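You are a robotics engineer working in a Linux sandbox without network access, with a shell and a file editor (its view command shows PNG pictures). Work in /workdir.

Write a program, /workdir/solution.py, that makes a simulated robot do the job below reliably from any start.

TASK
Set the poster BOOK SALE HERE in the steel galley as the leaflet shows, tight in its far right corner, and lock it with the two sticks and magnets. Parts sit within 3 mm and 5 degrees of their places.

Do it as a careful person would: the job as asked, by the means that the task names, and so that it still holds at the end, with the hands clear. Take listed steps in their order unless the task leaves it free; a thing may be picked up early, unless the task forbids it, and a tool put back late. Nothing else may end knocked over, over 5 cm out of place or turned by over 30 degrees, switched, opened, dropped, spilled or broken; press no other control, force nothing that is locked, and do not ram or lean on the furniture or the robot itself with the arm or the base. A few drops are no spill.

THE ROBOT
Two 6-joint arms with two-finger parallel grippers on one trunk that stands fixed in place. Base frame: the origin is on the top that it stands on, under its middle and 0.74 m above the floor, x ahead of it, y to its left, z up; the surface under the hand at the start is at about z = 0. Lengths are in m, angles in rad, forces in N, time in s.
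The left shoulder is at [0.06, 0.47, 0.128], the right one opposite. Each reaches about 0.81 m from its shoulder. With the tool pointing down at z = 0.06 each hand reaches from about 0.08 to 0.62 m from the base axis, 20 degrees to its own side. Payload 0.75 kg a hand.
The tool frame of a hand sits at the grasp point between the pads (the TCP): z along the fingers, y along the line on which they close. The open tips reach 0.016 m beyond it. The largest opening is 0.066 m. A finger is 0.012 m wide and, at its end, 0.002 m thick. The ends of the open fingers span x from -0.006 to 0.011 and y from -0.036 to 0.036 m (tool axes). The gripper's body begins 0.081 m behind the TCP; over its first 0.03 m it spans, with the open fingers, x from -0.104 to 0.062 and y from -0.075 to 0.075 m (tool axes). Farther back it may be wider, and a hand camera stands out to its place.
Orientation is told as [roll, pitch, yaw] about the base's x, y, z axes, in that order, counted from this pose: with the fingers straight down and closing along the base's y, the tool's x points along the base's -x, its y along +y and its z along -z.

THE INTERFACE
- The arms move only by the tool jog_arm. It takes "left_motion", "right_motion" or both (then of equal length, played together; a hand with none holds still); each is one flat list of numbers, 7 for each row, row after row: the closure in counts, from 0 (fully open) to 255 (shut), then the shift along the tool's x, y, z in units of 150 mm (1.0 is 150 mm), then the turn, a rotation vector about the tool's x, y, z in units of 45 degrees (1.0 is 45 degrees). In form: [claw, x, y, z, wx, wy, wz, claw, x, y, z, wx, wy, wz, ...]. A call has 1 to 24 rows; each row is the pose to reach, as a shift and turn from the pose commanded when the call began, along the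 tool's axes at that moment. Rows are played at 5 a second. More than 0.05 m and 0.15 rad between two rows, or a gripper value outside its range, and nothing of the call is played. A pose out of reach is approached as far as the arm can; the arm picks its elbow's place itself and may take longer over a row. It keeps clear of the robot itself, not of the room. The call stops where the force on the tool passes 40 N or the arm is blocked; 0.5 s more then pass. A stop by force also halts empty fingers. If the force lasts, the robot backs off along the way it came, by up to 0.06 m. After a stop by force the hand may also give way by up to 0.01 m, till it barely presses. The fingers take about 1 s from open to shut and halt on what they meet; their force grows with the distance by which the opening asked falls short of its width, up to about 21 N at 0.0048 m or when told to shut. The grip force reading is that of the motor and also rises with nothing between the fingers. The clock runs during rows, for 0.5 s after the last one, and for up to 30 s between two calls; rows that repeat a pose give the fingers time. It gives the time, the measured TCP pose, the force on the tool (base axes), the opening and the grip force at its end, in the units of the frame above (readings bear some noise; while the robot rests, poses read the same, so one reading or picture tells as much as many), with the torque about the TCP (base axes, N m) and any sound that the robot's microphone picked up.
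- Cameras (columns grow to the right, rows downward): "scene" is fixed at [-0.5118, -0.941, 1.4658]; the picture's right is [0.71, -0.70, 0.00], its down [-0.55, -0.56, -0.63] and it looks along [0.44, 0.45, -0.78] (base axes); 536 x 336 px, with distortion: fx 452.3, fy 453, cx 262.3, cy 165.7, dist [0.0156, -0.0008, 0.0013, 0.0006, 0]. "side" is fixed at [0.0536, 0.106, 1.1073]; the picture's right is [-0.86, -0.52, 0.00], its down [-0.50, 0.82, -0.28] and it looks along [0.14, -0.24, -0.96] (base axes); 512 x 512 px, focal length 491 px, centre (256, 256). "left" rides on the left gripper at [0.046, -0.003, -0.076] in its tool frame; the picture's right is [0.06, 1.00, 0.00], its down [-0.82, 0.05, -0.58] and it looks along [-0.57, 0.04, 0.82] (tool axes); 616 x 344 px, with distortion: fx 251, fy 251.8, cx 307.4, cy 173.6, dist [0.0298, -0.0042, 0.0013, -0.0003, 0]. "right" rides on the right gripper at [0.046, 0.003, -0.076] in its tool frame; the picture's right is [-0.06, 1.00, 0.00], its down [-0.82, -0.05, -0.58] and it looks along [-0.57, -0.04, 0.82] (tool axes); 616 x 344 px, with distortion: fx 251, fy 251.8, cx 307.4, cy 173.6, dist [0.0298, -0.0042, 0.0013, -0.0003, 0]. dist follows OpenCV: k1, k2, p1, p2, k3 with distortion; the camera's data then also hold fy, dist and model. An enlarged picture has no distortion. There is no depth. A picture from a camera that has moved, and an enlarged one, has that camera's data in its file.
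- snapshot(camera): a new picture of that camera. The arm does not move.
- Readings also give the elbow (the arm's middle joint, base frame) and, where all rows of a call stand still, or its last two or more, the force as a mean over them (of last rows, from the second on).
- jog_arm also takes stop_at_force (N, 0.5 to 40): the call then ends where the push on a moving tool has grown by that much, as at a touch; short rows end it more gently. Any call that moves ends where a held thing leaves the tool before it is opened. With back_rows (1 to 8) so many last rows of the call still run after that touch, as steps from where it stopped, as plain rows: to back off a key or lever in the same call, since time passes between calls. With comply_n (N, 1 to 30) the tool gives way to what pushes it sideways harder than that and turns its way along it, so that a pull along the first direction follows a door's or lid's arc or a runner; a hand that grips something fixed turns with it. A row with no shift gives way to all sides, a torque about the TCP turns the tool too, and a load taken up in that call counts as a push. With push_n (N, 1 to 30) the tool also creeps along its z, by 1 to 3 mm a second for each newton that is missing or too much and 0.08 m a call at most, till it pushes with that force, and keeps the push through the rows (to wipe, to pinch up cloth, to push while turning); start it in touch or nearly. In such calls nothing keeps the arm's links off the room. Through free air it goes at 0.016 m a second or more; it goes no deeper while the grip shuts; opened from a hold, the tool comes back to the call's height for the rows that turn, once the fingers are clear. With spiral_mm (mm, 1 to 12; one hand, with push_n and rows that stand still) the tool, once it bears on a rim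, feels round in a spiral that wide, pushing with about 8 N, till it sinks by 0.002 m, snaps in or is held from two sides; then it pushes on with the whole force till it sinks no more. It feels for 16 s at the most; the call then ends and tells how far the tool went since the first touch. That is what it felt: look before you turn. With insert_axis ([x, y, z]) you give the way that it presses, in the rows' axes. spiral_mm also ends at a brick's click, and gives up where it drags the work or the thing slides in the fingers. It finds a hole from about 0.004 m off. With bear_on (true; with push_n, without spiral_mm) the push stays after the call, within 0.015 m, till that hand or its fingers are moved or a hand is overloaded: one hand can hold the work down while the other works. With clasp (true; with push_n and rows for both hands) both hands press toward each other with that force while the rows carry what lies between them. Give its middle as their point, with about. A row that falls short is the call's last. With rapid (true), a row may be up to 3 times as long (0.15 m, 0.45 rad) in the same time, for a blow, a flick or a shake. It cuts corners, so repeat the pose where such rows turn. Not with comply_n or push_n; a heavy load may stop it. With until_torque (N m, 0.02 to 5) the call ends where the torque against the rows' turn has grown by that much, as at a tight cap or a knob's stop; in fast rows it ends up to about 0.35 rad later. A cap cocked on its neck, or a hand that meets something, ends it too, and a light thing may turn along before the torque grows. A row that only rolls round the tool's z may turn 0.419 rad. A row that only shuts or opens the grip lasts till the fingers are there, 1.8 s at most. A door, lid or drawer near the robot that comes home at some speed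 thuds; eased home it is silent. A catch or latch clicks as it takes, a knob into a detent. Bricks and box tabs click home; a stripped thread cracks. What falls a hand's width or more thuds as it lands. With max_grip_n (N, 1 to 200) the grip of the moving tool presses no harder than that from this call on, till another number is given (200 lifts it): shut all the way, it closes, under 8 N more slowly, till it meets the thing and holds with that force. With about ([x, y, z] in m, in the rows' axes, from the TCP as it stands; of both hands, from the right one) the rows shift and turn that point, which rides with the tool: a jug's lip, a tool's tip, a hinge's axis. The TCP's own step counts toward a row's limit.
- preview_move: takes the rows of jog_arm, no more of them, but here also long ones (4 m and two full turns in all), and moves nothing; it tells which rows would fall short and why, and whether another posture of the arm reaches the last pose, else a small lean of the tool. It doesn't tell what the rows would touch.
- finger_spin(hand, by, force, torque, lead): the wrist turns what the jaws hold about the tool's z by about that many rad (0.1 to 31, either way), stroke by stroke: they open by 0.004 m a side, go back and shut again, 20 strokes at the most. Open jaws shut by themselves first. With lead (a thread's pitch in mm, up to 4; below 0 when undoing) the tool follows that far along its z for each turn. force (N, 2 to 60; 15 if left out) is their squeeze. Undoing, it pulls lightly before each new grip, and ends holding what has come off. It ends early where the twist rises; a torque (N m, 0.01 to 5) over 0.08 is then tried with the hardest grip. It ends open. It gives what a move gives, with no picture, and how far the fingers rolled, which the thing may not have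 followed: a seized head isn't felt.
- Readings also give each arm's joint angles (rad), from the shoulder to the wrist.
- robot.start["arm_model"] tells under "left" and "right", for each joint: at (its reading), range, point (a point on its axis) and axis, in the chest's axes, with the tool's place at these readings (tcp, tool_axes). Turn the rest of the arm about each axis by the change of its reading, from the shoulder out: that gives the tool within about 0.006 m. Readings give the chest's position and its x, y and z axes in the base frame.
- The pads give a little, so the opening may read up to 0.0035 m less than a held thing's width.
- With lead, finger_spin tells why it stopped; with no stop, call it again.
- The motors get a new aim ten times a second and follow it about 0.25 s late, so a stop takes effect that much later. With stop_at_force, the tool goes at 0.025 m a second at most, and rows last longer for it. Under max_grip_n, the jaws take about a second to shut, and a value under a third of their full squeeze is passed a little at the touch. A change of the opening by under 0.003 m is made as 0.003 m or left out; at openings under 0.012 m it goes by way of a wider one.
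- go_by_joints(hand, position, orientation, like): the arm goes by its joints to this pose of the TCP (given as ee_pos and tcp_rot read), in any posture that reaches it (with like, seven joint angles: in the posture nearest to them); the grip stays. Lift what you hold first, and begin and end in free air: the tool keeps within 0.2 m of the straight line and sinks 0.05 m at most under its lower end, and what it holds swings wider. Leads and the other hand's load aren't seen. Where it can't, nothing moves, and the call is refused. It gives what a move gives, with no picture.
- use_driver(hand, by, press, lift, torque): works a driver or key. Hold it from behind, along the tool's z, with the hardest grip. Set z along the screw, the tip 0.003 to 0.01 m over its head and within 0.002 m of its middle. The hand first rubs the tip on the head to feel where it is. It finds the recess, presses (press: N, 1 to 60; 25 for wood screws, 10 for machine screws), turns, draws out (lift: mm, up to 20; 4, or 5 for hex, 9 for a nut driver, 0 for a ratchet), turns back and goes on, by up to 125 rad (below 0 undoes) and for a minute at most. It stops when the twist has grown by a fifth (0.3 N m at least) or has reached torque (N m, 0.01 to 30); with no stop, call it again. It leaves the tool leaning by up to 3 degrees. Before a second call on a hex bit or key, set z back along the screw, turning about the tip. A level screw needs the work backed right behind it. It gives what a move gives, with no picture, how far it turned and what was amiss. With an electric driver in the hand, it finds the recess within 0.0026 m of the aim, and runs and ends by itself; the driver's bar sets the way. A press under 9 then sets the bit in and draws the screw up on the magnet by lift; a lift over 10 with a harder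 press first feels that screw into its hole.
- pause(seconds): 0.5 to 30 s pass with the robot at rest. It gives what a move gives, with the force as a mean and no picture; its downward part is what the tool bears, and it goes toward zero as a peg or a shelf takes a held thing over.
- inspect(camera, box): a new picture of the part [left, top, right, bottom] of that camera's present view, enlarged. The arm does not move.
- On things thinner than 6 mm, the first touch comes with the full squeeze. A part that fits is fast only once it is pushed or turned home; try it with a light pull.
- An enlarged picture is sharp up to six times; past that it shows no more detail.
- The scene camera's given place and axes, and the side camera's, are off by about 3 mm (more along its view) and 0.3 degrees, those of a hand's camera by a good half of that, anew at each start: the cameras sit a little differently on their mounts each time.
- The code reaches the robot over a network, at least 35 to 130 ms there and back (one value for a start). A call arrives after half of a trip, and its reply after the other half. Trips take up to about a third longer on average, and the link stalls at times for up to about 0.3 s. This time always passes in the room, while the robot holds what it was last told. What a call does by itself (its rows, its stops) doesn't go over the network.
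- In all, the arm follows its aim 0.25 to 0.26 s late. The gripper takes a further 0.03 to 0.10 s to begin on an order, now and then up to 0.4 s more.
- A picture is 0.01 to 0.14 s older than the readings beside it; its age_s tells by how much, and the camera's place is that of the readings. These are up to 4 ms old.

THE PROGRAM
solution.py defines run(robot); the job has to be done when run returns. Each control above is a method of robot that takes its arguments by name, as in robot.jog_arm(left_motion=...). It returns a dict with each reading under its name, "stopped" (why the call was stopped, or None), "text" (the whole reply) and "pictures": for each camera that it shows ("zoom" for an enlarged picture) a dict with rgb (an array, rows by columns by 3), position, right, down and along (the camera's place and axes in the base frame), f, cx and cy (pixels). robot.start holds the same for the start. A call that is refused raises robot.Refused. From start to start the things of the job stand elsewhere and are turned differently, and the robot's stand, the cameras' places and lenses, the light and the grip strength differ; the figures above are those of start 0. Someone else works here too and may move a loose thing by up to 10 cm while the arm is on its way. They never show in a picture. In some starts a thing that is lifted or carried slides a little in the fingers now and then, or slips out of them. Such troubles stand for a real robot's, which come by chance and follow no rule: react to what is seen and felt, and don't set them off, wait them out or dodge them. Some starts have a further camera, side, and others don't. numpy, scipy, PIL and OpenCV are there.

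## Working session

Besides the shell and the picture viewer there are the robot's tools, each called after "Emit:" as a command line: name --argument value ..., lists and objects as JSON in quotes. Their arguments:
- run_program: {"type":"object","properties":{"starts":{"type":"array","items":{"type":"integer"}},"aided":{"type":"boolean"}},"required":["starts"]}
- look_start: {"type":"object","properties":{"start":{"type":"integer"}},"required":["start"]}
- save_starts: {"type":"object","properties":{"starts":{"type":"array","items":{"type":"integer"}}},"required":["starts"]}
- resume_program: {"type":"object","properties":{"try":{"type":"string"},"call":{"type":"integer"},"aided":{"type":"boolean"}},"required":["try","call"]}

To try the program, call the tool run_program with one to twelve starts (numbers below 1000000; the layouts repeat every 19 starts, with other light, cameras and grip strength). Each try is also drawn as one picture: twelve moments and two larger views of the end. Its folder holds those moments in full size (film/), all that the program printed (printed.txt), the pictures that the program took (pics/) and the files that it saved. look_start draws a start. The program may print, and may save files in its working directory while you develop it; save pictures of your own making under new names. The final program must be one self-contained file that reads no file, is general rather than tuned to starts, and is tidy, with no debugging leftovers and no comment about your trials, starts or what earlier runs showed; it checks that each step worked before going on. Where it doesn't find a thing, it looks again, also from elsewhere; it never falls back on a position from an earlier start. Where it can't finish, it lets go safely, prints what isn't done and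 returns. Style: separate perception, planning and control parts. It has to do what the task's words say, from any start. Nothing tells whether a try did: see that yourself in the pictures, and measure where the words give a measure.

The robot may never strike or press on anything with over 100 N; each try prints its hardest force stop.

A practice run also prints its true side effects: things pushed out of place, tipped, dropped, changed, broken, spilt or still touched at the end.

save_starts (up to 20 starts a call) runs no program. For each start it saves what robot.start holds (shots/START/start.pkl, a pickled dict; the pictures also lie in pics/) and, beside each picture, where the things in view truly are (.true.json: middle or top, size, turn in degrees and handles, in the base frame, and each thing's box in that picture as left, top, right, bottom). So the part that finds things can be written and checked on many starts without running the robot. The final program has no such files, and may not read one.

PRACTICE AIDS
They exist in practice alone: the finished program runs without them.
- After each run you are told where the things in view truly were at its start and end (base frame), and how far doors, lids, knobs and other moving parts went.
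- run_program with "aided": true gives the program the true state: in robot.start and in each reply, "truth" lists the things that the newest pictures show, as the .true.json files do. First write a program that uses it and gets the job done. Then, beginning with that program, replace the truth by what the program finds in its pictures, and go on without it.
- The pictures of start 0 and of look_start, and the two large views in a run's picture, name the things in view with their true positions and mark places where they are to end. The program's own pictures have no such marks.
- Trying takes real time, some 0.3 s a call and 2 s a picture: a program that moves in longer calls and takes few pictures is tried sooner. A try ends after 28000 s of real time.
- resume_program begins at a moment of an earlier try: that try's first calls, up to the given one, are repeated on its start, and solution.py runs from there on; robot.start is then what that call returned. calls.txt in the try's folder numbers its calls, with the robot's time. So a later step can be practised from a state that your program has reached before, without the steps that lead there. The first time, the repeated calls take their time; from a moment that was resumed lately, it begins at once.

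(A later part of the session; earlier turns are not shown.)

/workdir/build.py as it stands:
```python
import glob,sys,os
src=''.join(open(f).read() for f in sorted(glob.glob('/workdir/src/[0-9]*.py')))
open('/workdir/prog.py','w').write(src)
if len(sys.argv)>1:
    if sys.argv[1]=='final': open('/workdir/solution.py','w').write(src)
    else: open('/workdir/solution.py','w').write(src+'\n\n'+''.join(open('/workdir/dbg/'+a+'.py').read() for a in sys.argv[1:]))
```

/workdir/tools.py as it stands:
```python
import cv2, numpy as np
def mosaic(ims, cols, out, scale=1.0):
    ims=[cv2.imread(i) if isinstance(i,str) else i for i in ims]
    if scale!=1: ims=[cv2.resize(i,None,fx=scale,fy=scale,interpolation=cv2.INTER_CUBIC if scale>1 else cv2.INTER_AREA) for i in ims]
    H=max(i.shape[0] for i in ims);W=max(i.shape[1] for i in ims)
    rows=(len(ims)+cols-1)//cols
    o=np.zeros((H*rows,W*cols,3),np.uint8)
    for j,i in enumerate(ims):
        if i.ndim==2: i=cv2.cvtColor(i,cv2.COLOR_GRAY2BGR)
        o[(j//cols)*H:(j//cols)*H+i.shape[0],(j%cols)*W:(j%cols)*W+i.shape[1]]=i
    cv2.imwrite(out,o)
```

```bash
cd /workdir; cat src/7_control.py; ls dbg; cat dbg/rec.py dbg/full.py dbg/edge.py; cat t24.py t27.py see.py ev.sh
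```

```text
# ======================================================================================
# Control
# ======================================================================================

class Interrupted(Exception):
    """A move was stopped, or cannot be made."""


def closure(gap):
    return int(round(255 * np.clip(1 - gap / FULL_GAP, 0, 1)))


class JointLag:
    """How far each soft joint rests from its command: it sags, and friction holds it back. Learns as the arm moves."""

    STIFFNESS = np.array([140, 115, 190, 40, 70, 19])  # N m per rad

    def __init__(self):
        # Per joint, in mrad: sag per m of gravity's lever, friction, friction per m of that lever, a constant.
        self.weights = np.array([[0, 3.2, 0, 0], [34.8, 7, 19.5, 0], [16.3, 0, 22, 0], [120, 2.8, 0, 0],
                                 [60, 4.5, 0, 0], [0, 4, 0, 0]]) * 1e-3
        doubt = np.array([[0, 1, 0, 0.5], [4, 2, 4, 2], [3, 2, 4, 2], [60, 1, 30, 1], [60, 1, 30, 1], [0, 1, 0, 1]])
        self.covs = np.array([np.diag((row * 1e-3) ** 2) for row in doubt])

    @staticmethod
    def _terms(model, q, directions):
        T, axes, points = model.chain(q)
        levers = np.array([(np.cross(mass - points, -EZ) * axes).sum(1) for mass in (points[2], points[4], T[:3, 3])])
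        levers[0, 2:] = 0
        lever = np.array([0.3, 1, 0.3]) @ levers
        return np.c_[lever, -directions, -directions * np.abs(lever), np.ones(6)]

    def command(self, model, q, directions, force):
        """The pose to command for the joints to come to q in these directions, pushing with that force."""
        lag = (self._terms(model, q, directions) * self.weights).sum(1)
        torques = model.jacobian(q, apply(model.pose(q), FINGERTIP))[:3].T @ force
        return model.pose(q - lag + torques / self.STIFFNESS)

    def learn(self, model, q, directions, miss):
        terms = self._terms(model, q, directions)
        for j in np.flatnonzero((np.abs(directions) == 1) & (np.abs(miss) < 0.02)):
            cov = self.covs[j] + np.diag([0, 1e-8, 1e-8, 2e-8])
            gain = cov @ terms[j] / (terms[j] @ cov @ terms[j] + 0.002 ** 2)
            self.weights[j] += gain * miss[j]
            self.covs[j] = cov - np.outer(gain, terms[j] @ cov)


class Arm:
    """Moves one arm to true poses and takes pictures with its camera."""

    ROW_SHIFT, ROW_TURN, ROWS_PER_CALL = 0.048, 0.145, 24

    def __init__(self, robot, hand):
        self.robot, self.hand = robot, hand
        self.model, self.lag = ArmModel(hand, robot.start), JointLag()
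        self._read(robot.start)
        camera = camera_pose(robot.start["pictures"][hand])
        self.model.read_mount = self.model.mount = inv(self.model.pose(self.q)) @ camera
        self.command, self.directions, self.claw = None, np.zeros(6), 0

    @property
    def pose(self):
        return self.model.true_pose(self.q)

    def _read(self, reply):
        R = Rotation.from_euler("xyz", reply[f"{self.hand}_tcp_rot"]).as_matrix() @ TOOL_DOWN
        q = self.model.solve(frame(R, reply[f"{self.hand}_ee_pos"]))
        self.q = np.array(reply[f"{self.hand}_joint angles"])[ArmModel.JOINTS] if q is None else q
        self.gap = reply[f"{self.hand}_finger_gap"]

    def shoot(self):
        picture = self.robot.snapshot(camera=self.hand)["pictures"][self.hand]
        q = self.model.solve(camera_pose(picture) @ inv(self.model.read_mount))
        self.q = self.q if q is None else q
        return Shot(picture, self.model, self.q, self.gap)

    def _motion(self, commands, claws):
        steps = [inv(self.command) @ T for T in commands]
        rows = [[claw, *step[:3, 3] / 0.15, *logm(step[:3, :3]) / (45 * DEG)] for claw, step in zip(claws, steps)]
        return {f"{self.hand}_motion": np.ravel(rows).round(6).tolist()}

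    def _play(self, commands):
        """Plays commanded poses as rows, with more rows between them where they lie too far apart."""
        poses = [self.command]
        for T in commands:
            last, d = poses[-1], offset(T, poses[-1])
            count = int(max(norm(d[:3]) / self.ROW_SHIFT, norm(d[3:]) / self.ROW_TURN)) + 1
            poses += [moved(last, d * (i + 1) / count) for i in range(count)]
        for batch in np.array_split(poses[1:], -(-(len(poses) - 1) // self.ROWS_PER_CALL)):
            try:
                reply = self.robot.jog_arm(**self._motion(batch, [self.claw] * len(batch)))
            except self.robot.Refused as refusal:
                raise Interrupted(str(refusal)) from refusal
            self._read(reply)
            self.command = frame(orthonormal(batch[-1][:3, :3]), batch[-1][:3, 3])
            if reply["stopped"] or "out of reach" in reply["text"]:
                self.command = None
                raise Interrupted(reply["stopped"] or "a move fell short")

    def can_descend(self, T, hover, gap):
        """Whether the robot would let the hand come down from hover to T, with a little room to spare."""
        spare = 3 * MM * unit((self.model.shoulder - T[:3, 3]) * [1, 1, 0])
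        angles = [self.model.readings_for(shifted(pose, spare)) for pose in (hover, T)]
        if any(q is None for q in angles):
            return False
        way = [*np.linspace(self.q, angles[0], 7)[1:], angles[1]]
        commands = [self.lag.command(self.model, q, np.zeros(6), np.zeros(3)) for q in way]
        try:
            reply = self.robot.preview_move(**self._motion(commands, [0] * 6 + [closure(gap)]))
        except self.robot.Refused:
            return True
        return not {"6", "7"} & set(re.findall(r"\d+", reply["text"].split("(")[0]))

    def take_command(self):
        """Makes the commanded pose known: rises into free air, then goes there by the joints."""
        self.directions = np.zeros(6)
        here = self.model.pose(self.q)
        rise = max(0.075 - self.pose[2, 3], 0)
        if rise > 5 * MM:
            self.command = here
            try:
                self._play([shifted(here, (rise + 10 * MM) * EZ)])
            except Interrupted:
                pass
        target = self.lag.command(self.model, self.q, self.directions, np.zeros(3))
        angles = Rotation.from_matrix(target[:3, :3] @ TOOL_DOWN).as_euler("xyz")
        self.command = None
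        try:
            reply = self.robot.go_by_joints(hand=self.hand, position=target[:3, 3].tolist(),
                                            orientation=angles.tolist(), like=np.insert(self.q, 2, 0).tolist())
        except self.robot.Refused as refusal:
            raise Interrupted(str(refusal)) from refusal
        self._read(reply)
        self.command = target

    def grip(self, gap):
        self.claw = closure(gap)
        self._play([self.command])

    def follow(self, poses, gap=None, force=None, pace=0.042):
        """Moves along straight lines through the poses, pace a row; with a force, it ends in touch and presses."""
        if gap is not None:
            self.claw = closure(gap)
        model, none = self.model, np.zeros(3)
        way = [self.pose]
        for T in poses:
            last, d = way[-1], offset(T, way[-1])
            count = int(np.ceil(max(norm(d[:3]) / pace, norm(d[3:]) / 0.14) - 0.02))
            way += [moved(last, d * (i + 1) / count) for i in range(count)]
        if len(way) > 1 and norm(offset(way[-1], way[-2]) * [1, 1, 1, 0.3, 0.3, 0.3]) > 12 * MM:
            way.insert(-1, moved(way[-2], 0.75 * offset(way[-1], way[-2])))
        angles = [self.q] + [model.readings_for(T) for T in way[1:]]
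        if any(q is None for q in angles):
            raise Interrupted("out of reach")
        commands, directions = [self.command], np.zeros(6)
        for before, q in zip(angles, angles[1:]):
            directions = np.clip((q - before) / 0.002, -1, 1)
            preload = self.lag.command(model, before, directions, none)
            if norm(offset(preload, commands[-1])[:3]) > 5 * MM:
                commands.append(preload)
            commands.append(self.lag.command(model, q, directions, none))
        commands.append(self.lag.command(model, angles[-1], directions, none if force is None else force))
        if force is not None:
            commands.append(commands[-1])
        commands.append(self.lag.command(model, angles[-1], np.zeros(6), none))
        self._play(commands[1:])
        if force is None and norm(self.miss(way[-1])) < 6 * MM:
            self.lag.learn(model, self.q, directions, self.q - angles[-1])

    def wipe(self, stroke):
        """Sinks onto what lies just under the fingertips, draws it along with a light pressure, and rises."""
        way = [shifted(self.command, share * stroke) for share in np.linspace(-1, 1, 20).clip(0)]
        try:
            self._read(self.robot.jog_arm(**self._motion(way, [self.claw] * len(way)), push_n=2))
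        except self.robot.Refused as refusal:
            raise Interrupted(str(refusal)) from refusal
        self.take_command()

    def miss(self, T):
        """How far the fingertips are from where they would be at T."""
        return apply(self.pose, FINGERTIP) - apply(T, FINGERTIP)

    def reach(self, T, tolerance, gap=None):
        """Goes straight to a pose and corrects till the fingertips are within the tolerance, or nearly."""
        for attempt in range(4):
            self.follow([T], gap)
            miss = norm(self.miss(T))
            if (miss < tolerance and norm(offset(T, self.pose)[3:]) < DEG) or (attempt and miss > 6 * MM):
                break
        if miss > tolerance + 3 * MM:
            raise Interrupted("something is in the hand's way")

    def descend(self, T, hover, gap=None):
        """Comes down from above, lining up first where the fingers are still clear of everything."""
        self.reach(moved(T, 0.5 * offset(hover, T)), 2.5 * MM, gap)
        self.reach(T, 1.5 * MM)
edge.py
full.py
mag.py
preview.py
rec.py
surveyonly.py
tumble.py
import os as _os, pickle as _pk, time as _time, traceback as _tb
np.set_printoptions(precision=1, suppress=True, linewidth=200)
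class Recorder:
    def __init__(s, robot):
        s.r=robot; s.Refused=robot.Refused; s.start=robot.start; s.f=open('calls.pkl','wb'); s.n=0; s.npic=0; s.t=0
        _pk.dump({k:v for k,v in robot.start.items() if k!='pictures'}|{'pictures':{c:{k:v for k,v in p.items() if k!='rgb'} for c,p in robot.start['pictures'].items()}},s.f)
    def __getattr__(s, name):
        def call(**kw):
            s.n+=1
            try: r=getattr(s.r,name)(**kw)
            except s.Refused as e:
                _pk.dump((name,kw,str(e)),s.f); raise
            s.t=r.get('t',s.t)
            c={k:v for k,v in r.items() if k!='pictures'}
            c['pictures']={cam:{k:v for k,v in p.items() if k!='rgb'}|{'sum':int(p['rgb'].sum())} for cam,p in (r.get('pictures') or {}).items()}
            s.npic+=len(c['pictures'])
            _pk.dump((name,kw,c),s.f); s.f.flush()
            return r
        return call
REC=None
LOG=open('log.txt','w') if 'runs' in _os.getcwd() else None
def say(*a):
    print(f'[{REC.n} p{REC.npic} t{REC.t:.0f}]' if REC else '',*a,file=LOG,flush=True)
_run=run
def run(robot):
    global REC
    REC=Recorder(robot); t0=_time.time()
    try: _run(REC)
    except Exception: _tb.print_exc(); print(_tb.format_exc()[-900:])
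    print('wall %.0f cpu %.0f calls %d pics %d MB %d'%(_time.time()-t0,_time.process_time(),REC.n,REC.npic,__import__('resource').getrusage(0).ru_maxrss/1024))
_follow=Arm.follow
def follow(s,poses,gap=None,force=None,pace=0.042):
    d=offset(poses[-1],s.pose)
    _follow(s,poses,gap,force,pace)
    say('   follow',s.hand[0],d[:3]*1e3,'to',apply(poses[-1],FINGERTIP)*1e3,'miss',s.miss(poses[-1])*1e3,'rot %.1f'%(norm(offset(poses[-1],s.pose)[3:])/DEG),'F' if force is not None else '','gap %.1f'%(s.gap*1e3))
Arm.follow=follow
LOOKS=open('looks.pkl','wb') if LOG else None
def yaw_of(T): return np.arctan2(T[1, 0] - T[0, 1], T[0, 0] + T[1, 1])
def desc(p): return "%s(%s y%.0f t%.0f s%.2f b%.1f)"%(p.kind," ".join("%.0f"%v for v in p.centre*1e3),yaw_of(p.T)/DEG,np.arccos(np.clip(p.T[2,2],-1,1))/DEG,p.score,p.belief)
def pack(p): return (p.kind,p.T,p.cov,p.belief,p.score,p.sharpest)
_look=Job.look
def look(s,arm):
    sc=s.scene; before=list(sc.parts); t=_time.process_time()
    state=dict(pic=REC.npic,hand=arm.hand,parts=[pack(p) for p in sc.parts],galley=sc.galley.T,board=sc.board.T,leaflet=[(l.T,l.shape.boxes[0]) for l in sc.leaflet],load=s.load and pack(s.load),errors=arm.model.errors,mount=arm.model.mount,read_mount=arm.model.read_mount,gap=arm.gap,gains=arm.model.gains)
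    if LOOKS: _pk.dump(state,LOOKS); LOOKS.flush()
    L=s.load and s.load.T
    _look(s,arm)
    F=arm.model.local_fix; tip=apply(arm.pose,FINGERTIP)
    say('  look',arm.hand[0],'fix',(apply(F,tip)-tip)*1e3,'%.1f'%(norm(logm(F[:3,:3]))/DEG),'cpu %.1f'%(_time.process_time()-t),
        ('load %s %s s%.2f'%(offset(s.load.T,L)[:3]*1e3,offset(s.load.T,L)[3:]/DEG,s.load.score)) if s.load else '',
        *['GONE '+desc(p) for p in before if p not in sc.parts],*['NEW '+desc(p) for p in sc.parts if p not in before],
        '|',*['%s %.1f %.1f %.1f s%.2f;'%(k.kind[:4],*misfit(sc,k,p)[:2]*1e3,misfit(sc,k,p)[5]/DEG,p.score) for k,p in list(s.filled().items())[-3:]])
Job.look=look
_np=Job.next_plan
def next_plan(s):
    t=_time.process_time(); slot,p=_np(s); t='cpu %.1f'%(_time.process_time()-t)
    if p is None: say('plan',slot and slot.name,None)
    elif type(p) is Drag: say('plan',slot.name,'DRAG',p.arm.hand,'cost %.1f'%p.cost,desc(p.bar))
    elif type(p) is Look: say('plan',slot.name,'LOOK',p.arm.hand,'cost %.1f'%p.cost)
    elif isinstance(p,Push): say('plan',slot.name,'PUSH',p.arm.hand,'cost %.1f'%p.cost,p.direction,'gap %.0f lean %.0f'%(p.gap*1e3,np.arccos(-p.start[2,2])/DEG),[k.kind for k in p.parts],t)
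    else: say('plan',slot.name,'FETCH' if p.tight else 'RELAY',p.arm.hand,'cost %.1f'%p.cost,desc(p.part),'w %.0f gap %.0f lean %.0f'%(p.grasp.width*1e3,p.gap*1e3,np.arcsin(-p.grasp.T[2,0])/DEG),t)
    return slot,p
Job.next_plan=next_plan
_survey=Job.survey
def survey(s):
    _survey(s); say('galley',s.scene.galley.centre*1e3,*[desc(p) for p in s.scene.parts])
Job.survey=survey
_rec=Job.recover
def recover(s):
    say('RECOVER',repr(getattr(s,'why',None))); _rec(s)
Job.recover=recover
_step=Job.step
def step(s):
    try: return _step(s)
    except Interrupted as e: s.why=str(e)[:200]; raise
Job.step=step
_grip=Arm.grip
def grip(s,gap):
    _grip(s,gap); say('   grip %.0f -> %.1f'%(gap*1e3,s.gap*1e3))
Arm.grip=grip
# experiment: topple a strip over the board's edge, then set it against the far wall
import random as _rnd
def run(robot):
    global REC
    REC=Recorder(robot); job=Job(REC); rng=_rnd.Random(_os.getcwd()); sc=job.scene
    def tr(tag):
        t=REC.r.snapshot(camera='scene')['truth']; t=t['things'] if isinstance(t,dict) else t
        print(tag,*['%s y%.0f t%.0f;'%(x['centre'],x['yaw'],x['tilt']) for x in t if 'strip' in x['name']])
    try:
        job.recover(); job.survey()
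        strips=[p for p in sc.parts if p.kind=='strip']; lo,hi=sc.board.corners()[:,0].min(),sc.board.corners()[:,0].max()
        spots=[]
        for x in (hi+rng.uniform(0,2)*MM,lo-rng.uniform(0,2)*MM):
            for y in np.arange(-.25,.36,.02):
                T=planar((x,y,.017),np.pi/2+rng.uniform(-1,1)*DEG)
                if distance_to(apply(T,SHAPES['strip'].core),sc.obstacles(strips[0]))>.02: spots.append(T)
        for k in range(3):
            plan=job.planner._carry(strips[:1],spots,[]); job.go(plan.arm,plan.hover); job.look(plan.arm)
            if strips[0] not in sc.parts: strips=[p for p in sc.parts if p.kind=='strip']
        plan=job.planner._carry(strips[:1],spots,[]); job.pick(plan); job.deliver(); tr('toppled')
        part=plan.part; P=plan.place[:3,3]
        job.slots=[Slot('strip','strip',planar(np.array([-4,60,8])*MM,np.pi/2),(FAR,RIGHT))]
        other=[p.centre for p in sc.parts if p.kind=='strip' and norm(p.centre-P)>.05]
        loose=job.loose; job.loose=lambda kind:[p for p in loose(kind) if all(norm(p.centre-c)>.02 for c in other)]
        job.work(); print('done')
    except Exception: print(_tb.format_exc()[-700:])
    job.retire()
# t24.py run x y : carry one part through all looks of a run
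from dv import *
L=load_looks(sys.argv[1]); P=np.array([float(sys.argv[2]),float(sys.argv[3]),.01]); p=None
def d2(p): return '%s ax %s roll %s s%.2f b%.1f'%((p.centre*1e3).round(1),p.T[:3,0].round(2),p.T[2,1:3].round(2),p.score,p.belief)
for n in [n for n in sorted(L) if int(sys.argv[4])<=n<=int(sys.argv[5])]:
    sc,shot,load=restore(L[n]); v=shot.view()
    q=min(sc.parts,key=lambda p:norm(p.centre-P))
    if norm(q.centre-P)>.04: break
    p=q; sc.parts[sc.parts.index(q)]=p
    if v.share_seen(p)<0.2: continue
    if load: sc.measure_load(v,shot.model.true_pose(shot.q),load)
    sc.observe(v); p=min(sc.parts,key=lambda p:norm(p.centre-P)); print(n,'sh %.2f share %.2f'%(v.sharpness(p.centre),v.share_seen(p)),d2(p))
from dv import *
L=load_looks(sys.argv[1]); ims=[]
def d2(p): return '%s ax %s roll %s s%.2f'%((p.centre*1e3).round(1),p.T[:3,0].round(2),p.T[2,1:3].round(2),p.score)
om=Scene._merit
def merit(s,p,o):
    m=om(s,p,o)
    if p.kind=='strip' and norm(p.centre[:2]-P)<.03: print('  ',d2(p),'flat' if s.laid_flat(p) is not None else '','cl %.1f m %.2f'%(clearance(p,o)*1e3,m))
    return m
Scene._merit=merit; P=np.array([float(sys.argv[2]),float(sys.argv[3])])
for n in map(int,sys.argv[4:]):
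    sc,v,_=redo(L[n]); p=min(sc.parts,key=lambda p:norm(p.centre[:2]-P)); print(n,'board',sc.board.corners()[:,0].max().round(4),d2(p))
    ims+=[draw(v,[],[],3,False)[:700,700:1150],draw(v,[p,sc.board],[],3,False)[:700,700:1150]]
mosaic(ims,4,'tmp/a.png')
# see.py rundir n[:x0,y0,x1,y1] ...   env RAW=1 adds the raw crop, S=scale, C=cols
from dv import *
L=load_looks(glob.glob('runs/'+sys.argv[1])[0]); ims=[]; S=float(os.environ.get('S',1.5))
for a in sys.argv[2:]:
    n,*c=a.split(':'); sc,v,extra=redo(L[int(n)]); print(n,occ(sc))
    sc_=int(np.ceil(S)); 
    for bodies in ([[]] if os.environ.get('RAW') else [])+([] if os.environ.get('RAW')=='only' else [[sc.galley,sc.board]+[p for p in sc.parts if v.share_seen(p)>0.05]+extra]):
        im=draw(v,bodies,[sc.chocks()],sc_,tint=not c)
        if c: x0,y0,x1,y1=[int(u)*sc_ for u in c[0].split(',')]; im=im[y0:y1,x0:x1]
        im=cv2.resize(im,None,fx=S/sc_,fy=S/sc_,interpolation=cv2.INTER_AREA); cv2.putText(im,n,(4,16),0,.6,(255,255,0),2); ims.append(im)
mosaic(ims,int(os.environ.get('C',2)),'tmp/a.png')
#!/bin/bash
# ev.sh run [from to] : only unusual events
grep -v "follow\|grip" runs/$1/log.txt | sed 's/ cpu [0-9.]*//; s/letter //; s/  */ /g' | awk -v a=${2:-0} -v b=${3:-9999} '{n=substr($2,2)+0; if(n>=a&&n<=b)print}' | grep "GONE\|NEW\|RECOVER\|None" | sed 's/fix \[[^]]*\] [0-9.]* //; s/|.*//' | cut -c1-${4:-260}
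```

```bash
cd /workdir; cat runs/023_start6/printed.txt | head -20; grep -v "follow" runs/023_start6/log.txt | cut -c1-200 | sed -n 1,60p
```

```text
toppled [0.521, 0.272, 0.004] y89 t90; [0.5, 0.11, 0.017] y-5 t0;
Setback: the grasp missed
Setback: the grasp missed
Setback: the grasp missed
Setback: the grasp missed
Setback: the grasp missed
Setback: the grasp missed
Setback: the grasp missed
Setback: the grasp missed
Setback: the grasp missed
Setback: the grasp missed
Setback: the grasp missed
Setback: the grasp missed
Setback: the grasp missed
Setback: the grasp missed
Setback: the grasp missed
Setback: the grasp missed
Setback: the grasp missed
Setback: the grasp missed
Setback: the grasp missed
[0 p0 t0] RECOVER None
[60 p28 t80] galley [ 438.3 -133.3   13. ] O(212 173 20 y11 t0 s0.89 b0.0) P(255 245 21 y-89 t0 s0.90 b0.0) L(386 280 21 y-58 t0 s0.90 b0.0) strip(355 169 17 y25 t0 s0.99 b1.9) H(507 161 21 y110 t1 s0
[62 p29 t105]   look l fix [-0.3 -0.   1.2] 0.5 cpu 0.3  |
[64 p30 t108]   look l fix [-0.3  0.2  1.1] 0.5 cpu 0.3  |
[66 p31 t110]   look l fix [-0.3  0.2  1.4] 0.5 cpu 0.3  |
[70 p31 t116]    grip 0 -> 6.7
[73 p32 t122]   look l fix [0.7 0.2 1. ] 0.1 cpu 0.1 load [1.1 0.1 0.3] [-0.2  0.   0. ] s0.92 |
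[77 p32 t128]    grip 15 -> 14.9
[79 p32 t132]    grip 66 -> 65.5
[80 p33 t132]   look l fix [0.2 1.6 0.7] 0.2 cpu 0.4  NEW strip(521 270 4 y87 t90 s0.76 b0.0) |
[80 p33 t132] RECOVER None
[80 p33 t132] plan strip RELAY left cost 4.0 strip(514 270 17 y89 t1 s0.54 b3.1) w 8 gap 22 lean -0 cpu 0.4
[83 p33 t137]    grip 0 -> 0.0
[84 p33 t139]    grip 22 -> 22.1
[84 p33 t139] RECOVER 'the grasp missed'
[86 p33 t142]    grip 66 -> 65.7
[87 p34 t142]   look l fix [0.4 0.8 1.7] 0.3 cpu 0.4  |
[87 p34 t142] plan strip RELAY left cost 0.8 strip(519 270 16 y86 t87 s0.68 b3.1) w 16 gap 30 lean 0 cpu 0.0
[90 p35 t149]   look l fix [-1.2  1.2  2.1] 0.4 cpu 0.5  |
[90 p35 t149] plan strip RELAY left cost 0.3 strip(520 273 23 y76 t86 s0.80 b3.1) w 16 gap 40 lean 0 cpu 0.0
[93 p35 t155]    grip 0 -> 0.0
[94 p35 t156]    grip 40 -> 40.0
[94 p35 t156] RECOVER 'the grasp missed'
[96 p35 t159]    grip 66 -> 66.0
[97 p36 t159]   look l fix [-0.9  1.1  2.3] 0.3 cpu 0.5  |
[97 p36 t159] plan strip RELAY left cost 1.6 strip(521 271 24 y72 t91 s0.85 b3.1) w 16 gap 40 lean 0 cpu 0.0
[100 p36 t165]    grip 0 -> 0.0
[101 p36 t166]    grip 40 -> 40.0
[101 p36 t166] RECOVER 'the grasp missed'
[103 p36 t170]    grip 66 -> 66.0
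[104 p37 t170]   look l fix [-0.8  1.3  1.3] 0.2 cpu 0.5  |
[104 p37 t170] plan strip RELAY left cost 2.4 strip(520 269 13 y90 t90 s0.67 b3.1) w 16 gap 27 lean -0 cpu 0.0
[107 p38 t178]   look l fix [0.7 0.4 1.2] 0.3 cpu 0.3  |
[107 p38 t178] plan strip RELAY left cost 1.6 strip(520 270 13 y90 t90 s0.66 b3.1) w 16 gap 27 lean -0 cpu 0.0
[110 p38 t183]    grip 0 -> 0.0
[111 p38 t184]    grip 27 -> 27.0
[111 p38 t184] RECOVER 'the grasp missed'
[113 p38 t187]    grip 66 -> 66.0
[114 p39 t187]   look l fix [0.5 0.5 2.4] 0.3 cpu 0.4  |
[114 p39 t187] plan strip RELAY left cost 3.0 strip(519 263 13 y90 t90 s0.63 b3.1) w 16 gap 26 lean 0 cpu 0.0
[117 p40 t194]   look l fix [-1.3  0.3  1.8] 0.4 cpu 0.5  |
[117 p40 t194] plan strip RELAY left cost 2.2 strip(520 278 22 y80 t91 s0.90 b3.1) w 16 gap 39 lean 0 cpu 0.0
[120 p40 t200]    grip 0 -> 0.0
[121 p40 t201]    grip 39 -> 39.0
[121 p40 t201] RECOVER 'the grasp missed'
[123 p40 t205]    grip 66 -> 66.0
[124 p41 t205]   look l fix [-1.3 -0.2  1.7] 0.4 cpu 0.4  |
[124 p41 t205] plan strip RELAY left cost 2.6 strip(520 277 22 y79 t91 s0.90 b3.1) w 16 gap 30 lean 0 cpu 0.0
[127 p42 t212]   look l fix [0.7 1.1 0.6] 0.2 cpu 0.4  NEW strip(297 695 4 y112 t90 s0.45 b0.0) |
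[127 p42 t212] plan strip RELAY left cost 3.5 strip(519 240 18 y75 t90 s0.93 b3.1) w 16 gap 27 lean -0 cpu 0.0
[129 p43 t215]   look l fix [0.4 3.  0.5] 0.2 cpu 0.4  |
[129 p43 t215] plan strip RELAY left cost 2.5 strip(519 238 19 y77 t89 s0.79 b3.1) w 16 gap 28 lean -0 cpu 0.0
[132 p43 t220]    grip 0 -> 0.0
[133 p43 t221]    grip 28 -> 28.1
[133 p43 t221] RECOVER 'the grasp missed'
[135 p43 t224]    grip 66 -> 66.0
[136 p44 t224]   look l fix [ 0.5  3.  -0.2] 0.2 cpu 0.4  |
[136 p44 t224] plan strip RELAY left cost 3.6 strip(519 237 20 y75 t90 s0.82 b3.1) w 16 gap 39 lean 0 cpu 0.0
[139 p45 t232]   look l fix [-0.8  0.2  1.8] 0.3 cpu 0.8  |
[139 p45 t232] plan strip RELAY left cost 3.3 strip(520 275 24 y79 t92 s0.94 b3.1) w 16 gap 40 lean 0 cpu 0.0
```

```bash
cd /workdir; cat dv.py
```

```text
import os
os.environ['OPENBLAS_NUM_THREADS']='1'
import subprocess,pickle,json,time,sys
subprocess.run(['python','/workdir/build.py'])
from prog import *
import prog
from tools import mosaic
def tilt_of(T): return np.arccos(np.clip(T[2,2],-1,1))
np.set_printoptions(precision=2,suppress=True,linewidth=170)
def truth(s): return json.load(open(f'/workdir/shots/{s%19}/pics/000_side.true.json'))['things']
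def kind_of(n):
    return n.split()[1].upper() if 'block' in n else 'strip' if 'strip' in n else 'side stick' if 'side' in n else 'foot stick' if 'foot' in n else 'magnet' if 'magnet' in n else None
def draw(view,bodies,others=(),scale=2,tint=True):
    im=cv2.resize(np.clip(view.rgb[:,:,::-1]*1.25,0,255).astype(np.uint8),None,fx=scale,fy=scale,interpolation=cv2.INTER_CUBIC)
    if tint: im[cv2.resize(view.free,None,fx=scale,fy=scale,interpolation=cv2.INTER_NEAREST)==0,0]=90
    if not bodies: return im
    e=expected_edges(view,bodies,list(others))
    if len(e.owner):
        d,w,t=match_edges(view,e,3)
        hit=(np.minimum(w*2,1)*np.exp(-0.5*d**2)).max(1)
        for u,h in zip(e.pixels,hit): cv2.circle(im,tuple(((u+.5)*scale*8-4).astype(int).tolist()),int(5+1.5*scale),(0,255,0) if h>.5 else (0,0,255),-1,cv2.LINE_AA,3)
    for b in bodies:
        if b.kind in SHAPES: cv2.putText(im,b.kind[:5],tuple((view.project(b.centre)*scale+[8,-8]).astype(int).tolist()),0,0.25*scale+.1,(255,255,255),1)
    return im
import glob
def load_calls(d):
    f=open(d+'/calls.pkl','rb'); start=pickle.load(f); calls=[]
    while True:
        try: calls.append(pickle.load(f))
        except EOFError: break
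    files=sorted(glob.glob(d+'/pics/*.png'))
    files=[x for x in files if x.endswith(('_left.png','_right.png'))]
    n=sum(len(c[2]['pictures']) for c in calls if isinstance(c[2],dict))
    files=files[len(files)-n:] if len(files)>=n else files
    i=0
    for c in calls:
        if isinstance(c[2],dict):
            for p in c[2]['pictures'].values(): p['file']=files[i] if i<len(files) else None; i+=1
    return start,calls
def with_rgb(p):
    p=dict(p); p['rgb']=cv2.imread(p['file'])[:,:,::-1].copy(); assert int(p['rgb'].sum())==p['sum']; return p
class End(BaseException): pass
class Replay:
    class Refused(Exception): pass
    def __init__(s,d,until=10**9,strict=True): s.start,s.calls=load_calls(d); s.n=0; s.until=until; s.npic=0; s.t=0; s.strict=strict
    def __getattr__(s,name):
        def call(**kw):
            while not s.strict and s.n<len(s.calls) and name=='snapshot' and s.calls[s.n][0]!=name: s.n+=1
            if s.n>=min(s.until,len(s.calls)): raise End()
            if s.calls[s.n][0]!=name:
                if s.strict: print('diverged at',s.n); raise End()
                return s.last
            n,k,r=s.calls[s.n]; s.n+=1
            if isinstance(r,str): raise s.Refused(r)
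            r=dict(r); r['pictures']={c:with_rgb(p) for c,p in r['pictures'].items()}; s.npic+=len(r['pictures'])
            if name!='snapshot': s.last=r; s.t=r['t']
            return r
        return call
def compare(scene,s,verbose=False):
    T=[t for t in truth(s) if kind_of(t['name'])]; used=[]; errs=[]; out=[]
    for t in T:
        k=kind_of(t['name']); c=[p for p in scene.parts if p.kind==k and norm(p.centre-t['centre'])<0.03]
        if not c: out.append(f"MISSING {k} {t['centre']} tilt {t['tilt']}"); continue
        p=min(c,key=lambda p:norm(p.centre-t['centre'])); used.append(p); per=360 if k in GLYPHS and k!='O' else 180
        dy=(yaw_of(p.T)/DEG-t['yaw']+per/2)%per-per/2; e=(p.centre-t['centre'])*1e3; errs.append(np.r_[e,dy if abs(dy)<90 else 0])
        if verbose or norm(e)>9 or abs(dy)>6 or abs(tilt_of(p.T)/DEG-t['tilt'])>4: out.append(f"{k} e={e.round(1)} dyaw={dy:.0f} tilt {tilt_of(p.T)/DEG:.0f}/{t['tilt']} sc {p.score:.2f}")
    errs=np.array(errs)
    print(s,'mean',errs.mean(0),'sd',errs.std(0),'extra',[(p.kind,(p.centre*1e3).round().astype(int).tolist(),round(tilt_of(p.T)/DEG)) for p in scene.parts if p not in used]); 
    for o in out: print('    ',o)
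def load_looks(d):
    start,calls=load_calls(d); pics=[p for c in calls if isinstance(c[2],dict) for p in c[2]['pictures'].values()]
    f=open(d+'/looks.pkl','rb'); L={}
    while True:
        try: l=pickle.load(f)
        except EOFError: break
        if l['pic']<len(pics): l['picture']=pics[l['pic']]; l['start']=start; L[l['pic']+1]=l
    return L
_G={}
def gains_of(l):
    if 'gains' in l: return l['gains']
    key=(os.path.dirname(l['picture']['file']),l['hand'])
    if key not in _G: _G[key]=colour_gains([{'rgb':cv2.imread(f)[:,:,::-1]} for f in sorted(glob.glob(key[0]+'/*_%s.png'%key[1]))[1:10]])
    return _G[key]
def unpack(t):
    b=Body(t[0],t[1],t[2]); b.belief=t[3]; b.score=t[4]; b.sharpest=t[5] if len(t)>5 else 1; return b
def restore(l):
    sc=Scene(); sc.set_galley(l['galley']); sc.board.T=l['board']; sc.parts=[unpack(t) for t in l['parts']]
    sc.leaflet=[Body('leaflet',T,shape=Shape(TABLE,[b/MM])) for T,b in l['leaflet']]
    m=ArmModel(l['hand'],l['start']); m.errors=l['errors']; m.mount=l['mount']; m.read_mount=l['read_mount']; m.gains=gains_of(l)
    pic=with_rgb(l['picture']); q=m.solve(camera_pose(pic)@inv(m.read_mount))
    return sc,Shot(pic,m,q,l['gap']),l['load'] and unpack(l['load'])
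def redo(l):
    sc,shot,load=restore(l); v=shot.view(); tool=shot.model.true_pose(shot.q); extra=[]
    if load: 
        free=v.free.copy(); sc.measure_load(v,tool,load)
    sc.observe(v)
    if load: v.free=free; extra=[Body(load.kind,v.T@inv(shot.model.mount)@load.T)]
    return sc,v,extra
def desc(p): return '%s(%s y%.0f t%.0f s%.2f b%.1f)'%(p.kind,' '.join('%.0f'%v for v in p.centre*1e3),yaw_of(p.T)/DEG,tilt_of(p.T)/DEG,p.score,p.belief)
def occ(sc): return ' '.join('%s %.1f %.1f %.1f s%.2f;'%(k.kind[:4],*misfit(sc,k,p)[:2]*1e3,misfit(sc,k,p)[5]/DEG,p.score) for k,p in occupants(sc,leaflet_steps()).items())

def yaw_of(T): return np.arctan2(T[1, 0] - T[0, 1], T[0, 0] + T[1, 1])
```

```bash
cd /workdir; python t27.py runs/023_start6 0.52 0.27 33 34 35 36 37 38 2>&1 | tail -120
```

```text
   [514.6 274.6   8. ] ax [0.01 1.   0.  ] roll [0. 1.] s0.44 flat cl -0.0 m 0.59
   [514.8 269.9  17. ] ax [ 0.01  1.   -0.  ] roll [0. 1.] s0.48  cl 9.0 m 0.18
   [514.4 271.1  11.3] ax [0.01 1.   0.08] roll [0.04 1.  ] s0.47  cl -1.3 m 0.47
   [514.6 274.6   8. ] ax [0.01 1.   0.  ] roll [0. 1.] s0.44 flat cl -0.0 m 0.59
   [514.6 273.5   8. ] ax [ 0.01  1.   -0.  ] roll [0. 1.] s0.44 flat cl -0.0 m 0.59
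   [514.8 269.9  17. ] ax [ 0.01  1.   -0.  ] roll [0. 1.] s0.48  cl 9.0 m 0.18
   [514.5 270.8   8.9] ax [0.01 1.   0.03] roll [0.01 1.  ] s0.48 flat cl -0.8 m 0.63
   [514.5 270.8   8.9] ax [0.01 1.   0.03] roll [0.01 1.  ] s0.48 flat cl -0.8 m 0.63
   [518.4 270.6   3.9] ax [ 0.02  1.   -0.01] roll [-1.  0.] s0.43 flat cl -0.5 m 0.53
   [518.7 270.5  13. ] ax [0.01 1.   0.  ] roll [-1.  0.] s0.62  cl 8.9 m 0.32
   [518.7 270.4  14.3] ax [0.01 1.   0.01] roll [-1.    0.01] s0.65  cl 9.6 m 0.35
   [518.4 270.6   3.9] ax [ 0.02  1.   -0.01] roll [-1.  0.] s0.43 flat cl -0.5 m 0.53
   [521.2 270.1   3.9] ax [ 0.05  1.   -0.01] roll [ 1. -0.] s0.76 flat cl -26.3 m 0.86
   [520.1 261.3  13. ] ax [0.04 1.   0.  ] roll [ 1. -0.] s0.83  cl -16.7 m 0.03
   [518.8 246.1  30.3] ax [0.01 1.   0.01] roll [ 1.   -0.02] s0.61  cl 1.7 m 0.61
   [519.7 256.9  15.2] ax [0.04 1.   0.06] roll [ 1. -0.] s0.85  cl -15.4 m 0.05
   [521.2 270.1   3.9] ax [ 0.05  1.   -0.01] roll [ 1. -0.] s0.76 flat cl -26.3 m 0.86
   [521.2 270.1   3.9] ax [ 0.05  1.   -0.01] roll [ 1. -0.] s0.76 flat cl -26.3 m 0.86
33 board 0.5106 [521.2 270.1   3.9] ax [ 0.05  1.   -0.01] roll [ 1. -0.] s0.76
   [515.  274.3   8. ] ax [0.01 1.   0.  ] roll [0. 1.] s0.57 flat cl -8.2 m 0.22
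   [515.3 270.1  17. ] ax [0.01 1.   0.  ] roll [0. 1.] s0.56  cl 0.8 m 0.56
   [515.3 269.6  22.3] ax [0.01 0.99 0.1 ] roll [0.03 0.99] s0.59  cl 0.3 m 0.59
   [515.3 269.6  22.3] ax [0.01 0.99 0.1 ] roll [0.03 0.99] s0.59  cl 0.3 m 0.59
   [515.  273.4   8. ] ax [ 0.01  1.   -0.  ] roll [0. 1.] s0.57 flat cl -8.2 m 0.22
   [515.3 269.   17. ] ax [ 0.01  1.   -0.  ] roll [0. 1.] s0.55  cl 0.8 m 0.55
   [514.9 269.   19.2] ax [0.01 1.   0.01] roll [0.06 1.  ] s0.58  cl 2.4 m 0.56
   [514.9 269.   19.2] ax [0.01 1.   0.01] roll [0.06 1.  ] s0.58  cl 2.4 m 0.56
   [515.2 270.6   4. ] ax [ 0.03  1.   -0.  ] roll [-1.  0.] s0.49  cl -9.1 m -0.31
   [519.  269.5  13. ] ax [ 0.01  1.   -0.  ] roll [-1.  0.] s0.65  cl 0.9 m 0.65
   [519.  269.9  16.5] ax [0.01 1.   0.06] roll [-1.    0.05] s0.68  cl 0.6 m 0.68
   [519.  269.9  16.5] ax [0.01 1.   0.06] roll [-1.    0.05] s0.68  cl 0.6 m 0.68
   [519.  269.9  16.5] ax [0.01 1.   0.06] roll [-1.    0.05] s0.68  cl 0.6 m 0.68
   [514.9 269.9  16.8] ax [0.01 1.   0.05] roll [0.03 1.  ] s0.64  cl -2.3 m 0.62
34 board 0.5106 [519.  269.9  16.5] ax [0.01 1.   0.06] roll [-1.    0.05] s0.68
   [519.6 269.6   4. ] ax [-0.01  1.    0.  ] roll [-1. -0.] s0.79 flat cl -8.0 m 0.39
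   [519.7 277.1  13. ] ax [ 0.  1. -0.] roll [-1. -0.] s0.71  cl 0.9 m 0.71
   [520.  272.8  22.8] ax [0.02 0.97 0.23] roll [-0.97  0.07] s0.80  cl -2.7 m 0.77
   [520.  272.8  22.8] ax [0.02 0.97 0.23] roll [-0.97  0.07] s0.80  cl -2.7 m 0.77
   [519.6 269.6   4. ] ax [-0.01  1.    0.  ] roll [-1. -0.] s0.79 flat cl -8.0 m 0.39
   [519.7 271.9  13. ] ax [ 0.01  1.   -0.  ] roll [-1.  0.] s0.63  cl 0.9 m 0.63
   [520.1 271.   21.5] ax [0.02 0.97 0.25] roll [-0.97  0.03] s0.84  cl -4.5 m 0.21
   [519.7 271.9  13. ] ax [ 0.01  1.   -0.  ] roll [-1.  0.] s0.63  cl 0.9 m 0.63
   [516.8 269.8   8. ] ax [ 0.05  1.   -0.  ] roll [-0.  1.] s0.39 flat cl -8.1 m 0.04
   [517.5 270.   17. ] ax [0.04 1.   0.  ] roll [-0.  1.] s0.36  cl 0.9 m 0.36
   [518.2 270.   27.1] ax [ 0.03  1.   -0.01] roll [0.05 1.  ] s0.45  cl 10.3 m 0.15
   [517.5 270.   17. ] ax [0.04 1.   0.  ] roll [-0.  1.] s0.36  cl 0.9 m 0.36
   [520.  272.8  22.8] ax [0.02 0.97 0.23] roll [-0.97  0.07] s0.80  cl -2.7 m 0.77
   [519.9 270.4  17.6] ax [0.02 0.98 0.2 ] roll [-0.98  0.05] s0.81  cl -5.7 m 0.12
35 board 0.5106 [521.3 269.6   4. ] ax [0.03 1.   0.  ] roll [1. 0.] s0.90
   [519.8 269.6   4. ] ax [-0.02  1.    0.  ] roll [-1. -0.] s0.80 flat cl -8.0 m 0.40
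   [520.7 269.7  13. ] ax [ 0.03  1.   -0.  ] roll [-1.  0.] s0.63  cl 1.0 m 0.63
   [520.9 271.   24. ] ax [0.02 0.96 0.27] roll [-0.96 -0.05] s0.85  cl -3.8 m 0.76
   [520.9 271.   24. ] ax [0.02 0.96 0.27] roll [-0.96 -0.05] s0.85  cl -3.8 m 0.76
   [519.8 269.6   4. ] ax [-0.02  1.    0.  ] roll [-1. -0.] s0.81 flat cl -8.0 m 0.41
   [520.  269.6  13. ] ax [ 0.  1. -0.] roll [-1.  0.] s0.71  cl 0.9 m 0.71
   [520.8 271.   23.8] ax [0.03 0.96 0.27] roll [-0.96 -0.02] s0.85  cl -3.7 m 0.76
   [520.8 271.   23.8] ax [0.03 0.96 0.27] roll [-0.96 -0.02] s0.85  cl -3.7 m 0.76
   [517.2 269.8   8. ] ax [0.05 1.   0.  ] roll [-0.  1.] s0.41 flat cl -8.0 m 0.06
   [518.3 271.8  17. ] ax [0.04 1.   0.  ] roll [-0.  1.] s0.34  cl 0.9 m 0.34
   [518.3 276.   29.7] ax [0.07 0.94 0.33] roll [0.08 0.94] s0.38  cl -5.1 m -0.28
   [518.3 271.8  17. ] ax [0.04 1.   0.  ] roll [-0.  1.] s0.34  cl 0.9 m 0.34
   [520.8 271.   23.8] ax [0.03 0.96 0.27] roll [-0.96 -0.02] s0.85  cl -3.7 m 0.76
   [520.5 270.7  21.8] ax [0.03 0.97 0.25] roll [-0.97  0.03] s0.86  cl -4.4 m 0.24
36 board 0.5106 [520.8 271.   23.8] ax [0.03 0.96 0.27] roll [-0.96 -0.02] s0.85
   [520.  269.9   4. ] ax [-0.02  1.   -0.  ] roll [-1. -0.] s0.77 flat cl -8.0 m 0.37
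   [519.7 269.3  13. ] ax [ 0.  1. -0.] roll [-1. -0.] s0.67  cl 1.0 m 0.67
   [520.  268.7  24.9] ax [0.02 0.95 0.32] roll [-0.95  0.01] s0.79  cl -5.6 m 0.11
   [519.7 269.3  13. ] ax [ 0.  1. -0.] roll [-1. -0.] s0.67  cl 1.0 m 0.67
   [519.9 269.9   4. ] ax [-0.02  1.   -0.  ] roll [-1. -0.] s0.77 flat cl -8.0 m 0.37
   [519.7 269.3  13. ] ax [ 0.  1. -0.] roll [-1. -0.] s0.67  cl 1.0 m 0.67
   [520.1 268.7  25. ] ax [0.02 0.95 0.32] roll [-0.95 -0.  ] s0.79  cl -5.6 m 0.11
   [519.7 269.3  13. ] ax [ 0.  1. -0.] roll [-1. -0.] s0.67  cl 1.0 m 0.67
   [516.9 269.3   8. ] ax [ 0.05  1.   -0.  ] roll [-0.  1.] s0.33 flat cl -8.1 m -0.02
   [517.6 276.   17. ] ax [0.05 1.   0.  ] roll [-0.  1.] s0.30  cl 0.9 m 0.30
   [517.8 273.2  32.3] ax [0.06 0.96 0.28] roll [0.05 0.96] s0.26  cl 0.0 m 0.26
   [517.6 276.   17. ] ax [0.05 1.   0.  ] roll [-0.  1.] s0.30  cl 0.9 m 0.30
   [519.7 269.3  13. ] ax [ 0.  1. -0.] roll [-1. -0.] s0.67  cl 1.0 m 0.67
   [520.1 268.8  22.2] ax [0.02 0.96 0.29] roll [-0.96 -0.  ] s0.83  cl -6.3 m 0.12
37 board 0.5106 [519.7 269.3  13. ] ax [ 0.  1. -0.] roll [-1. -0.] s0.67
   [518.9 269.9   3.9] ax [ 0.01  1.   -0.01] roll [-1.  0.] s0.82 flat cl -8.3 m 0.42
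   [519.5 261.8  13. ] ax [ 0.01  1.   -0.  ] roll [-1.  0.] s0.68  cl 1.0 m 0.68
   [519.8 269.5  18.9] ax [-0.01  0.97 -0.24] roll [-0.97  0.08] s0.71  cl -7.4 m -0.06
   [519.5 261.8  13. ] ax [ 0.01  1.   -0.  ] roll [-1.  0.] s0.68  cl 1.0 m 0.68
   [518.9 269.9   3.9] ax [ 0.01  1.   -0.01] roll [-1.  0.] s0.82 flat cl -8.3 m 0.42
   [519.6 270.2  13. ] ax [ 0.01  1.   -0.  ] roll [-1.  0.] s0.66  cl 0.9 m 0.66
   [519.5 270.   11.9] ax [ 0.01  1.   -0.04] roll [-1.  0.] s0.66  cl -2.5 m 0.64
   [519.6 270.2  13. ] ax [ 0.01  1.   -0.  ] roll [-1.  0.] s0.66  cl 0.9 m 0.66
   [517.6 270.2   8. ] ax [ 0.06  1.   -0.  ] roll [-0.  1.] s0.46 flat cl -8.1 m 0.11
   [516.1 270.4  17. ] ax [ 0.01  1.   -0.  ] roll [-0.  1.] s0.58  cl 0.9 m 0.58
   [516.1 268.3  16.2] ax [0.01 1.   0.01] roll [-0.01  1.  ] s0.56  cl -0.7 m 0.56
   [516.1 270.4  17. ] ax [ 0.01  1.   -0.  ] roll [-0.  1.] s0.58  cl 0.9 m 0.58
   [519.5 261.8  13. ] ax [ 0.01  1.   -0.  ] roll [-1.  0.] s0.68  cl 1.0 m 0.68
   [519.6 270.2  13.1] ax [ 0.01  1.   -0.  ] roll [-1. -0.] s0.66  cl 1.1 m 0.66
38 board 0.5106 [519.6 270.2  13.1] ax [ 0.01  1.   -0.  ] roll [-1. -0.] s0.66
```

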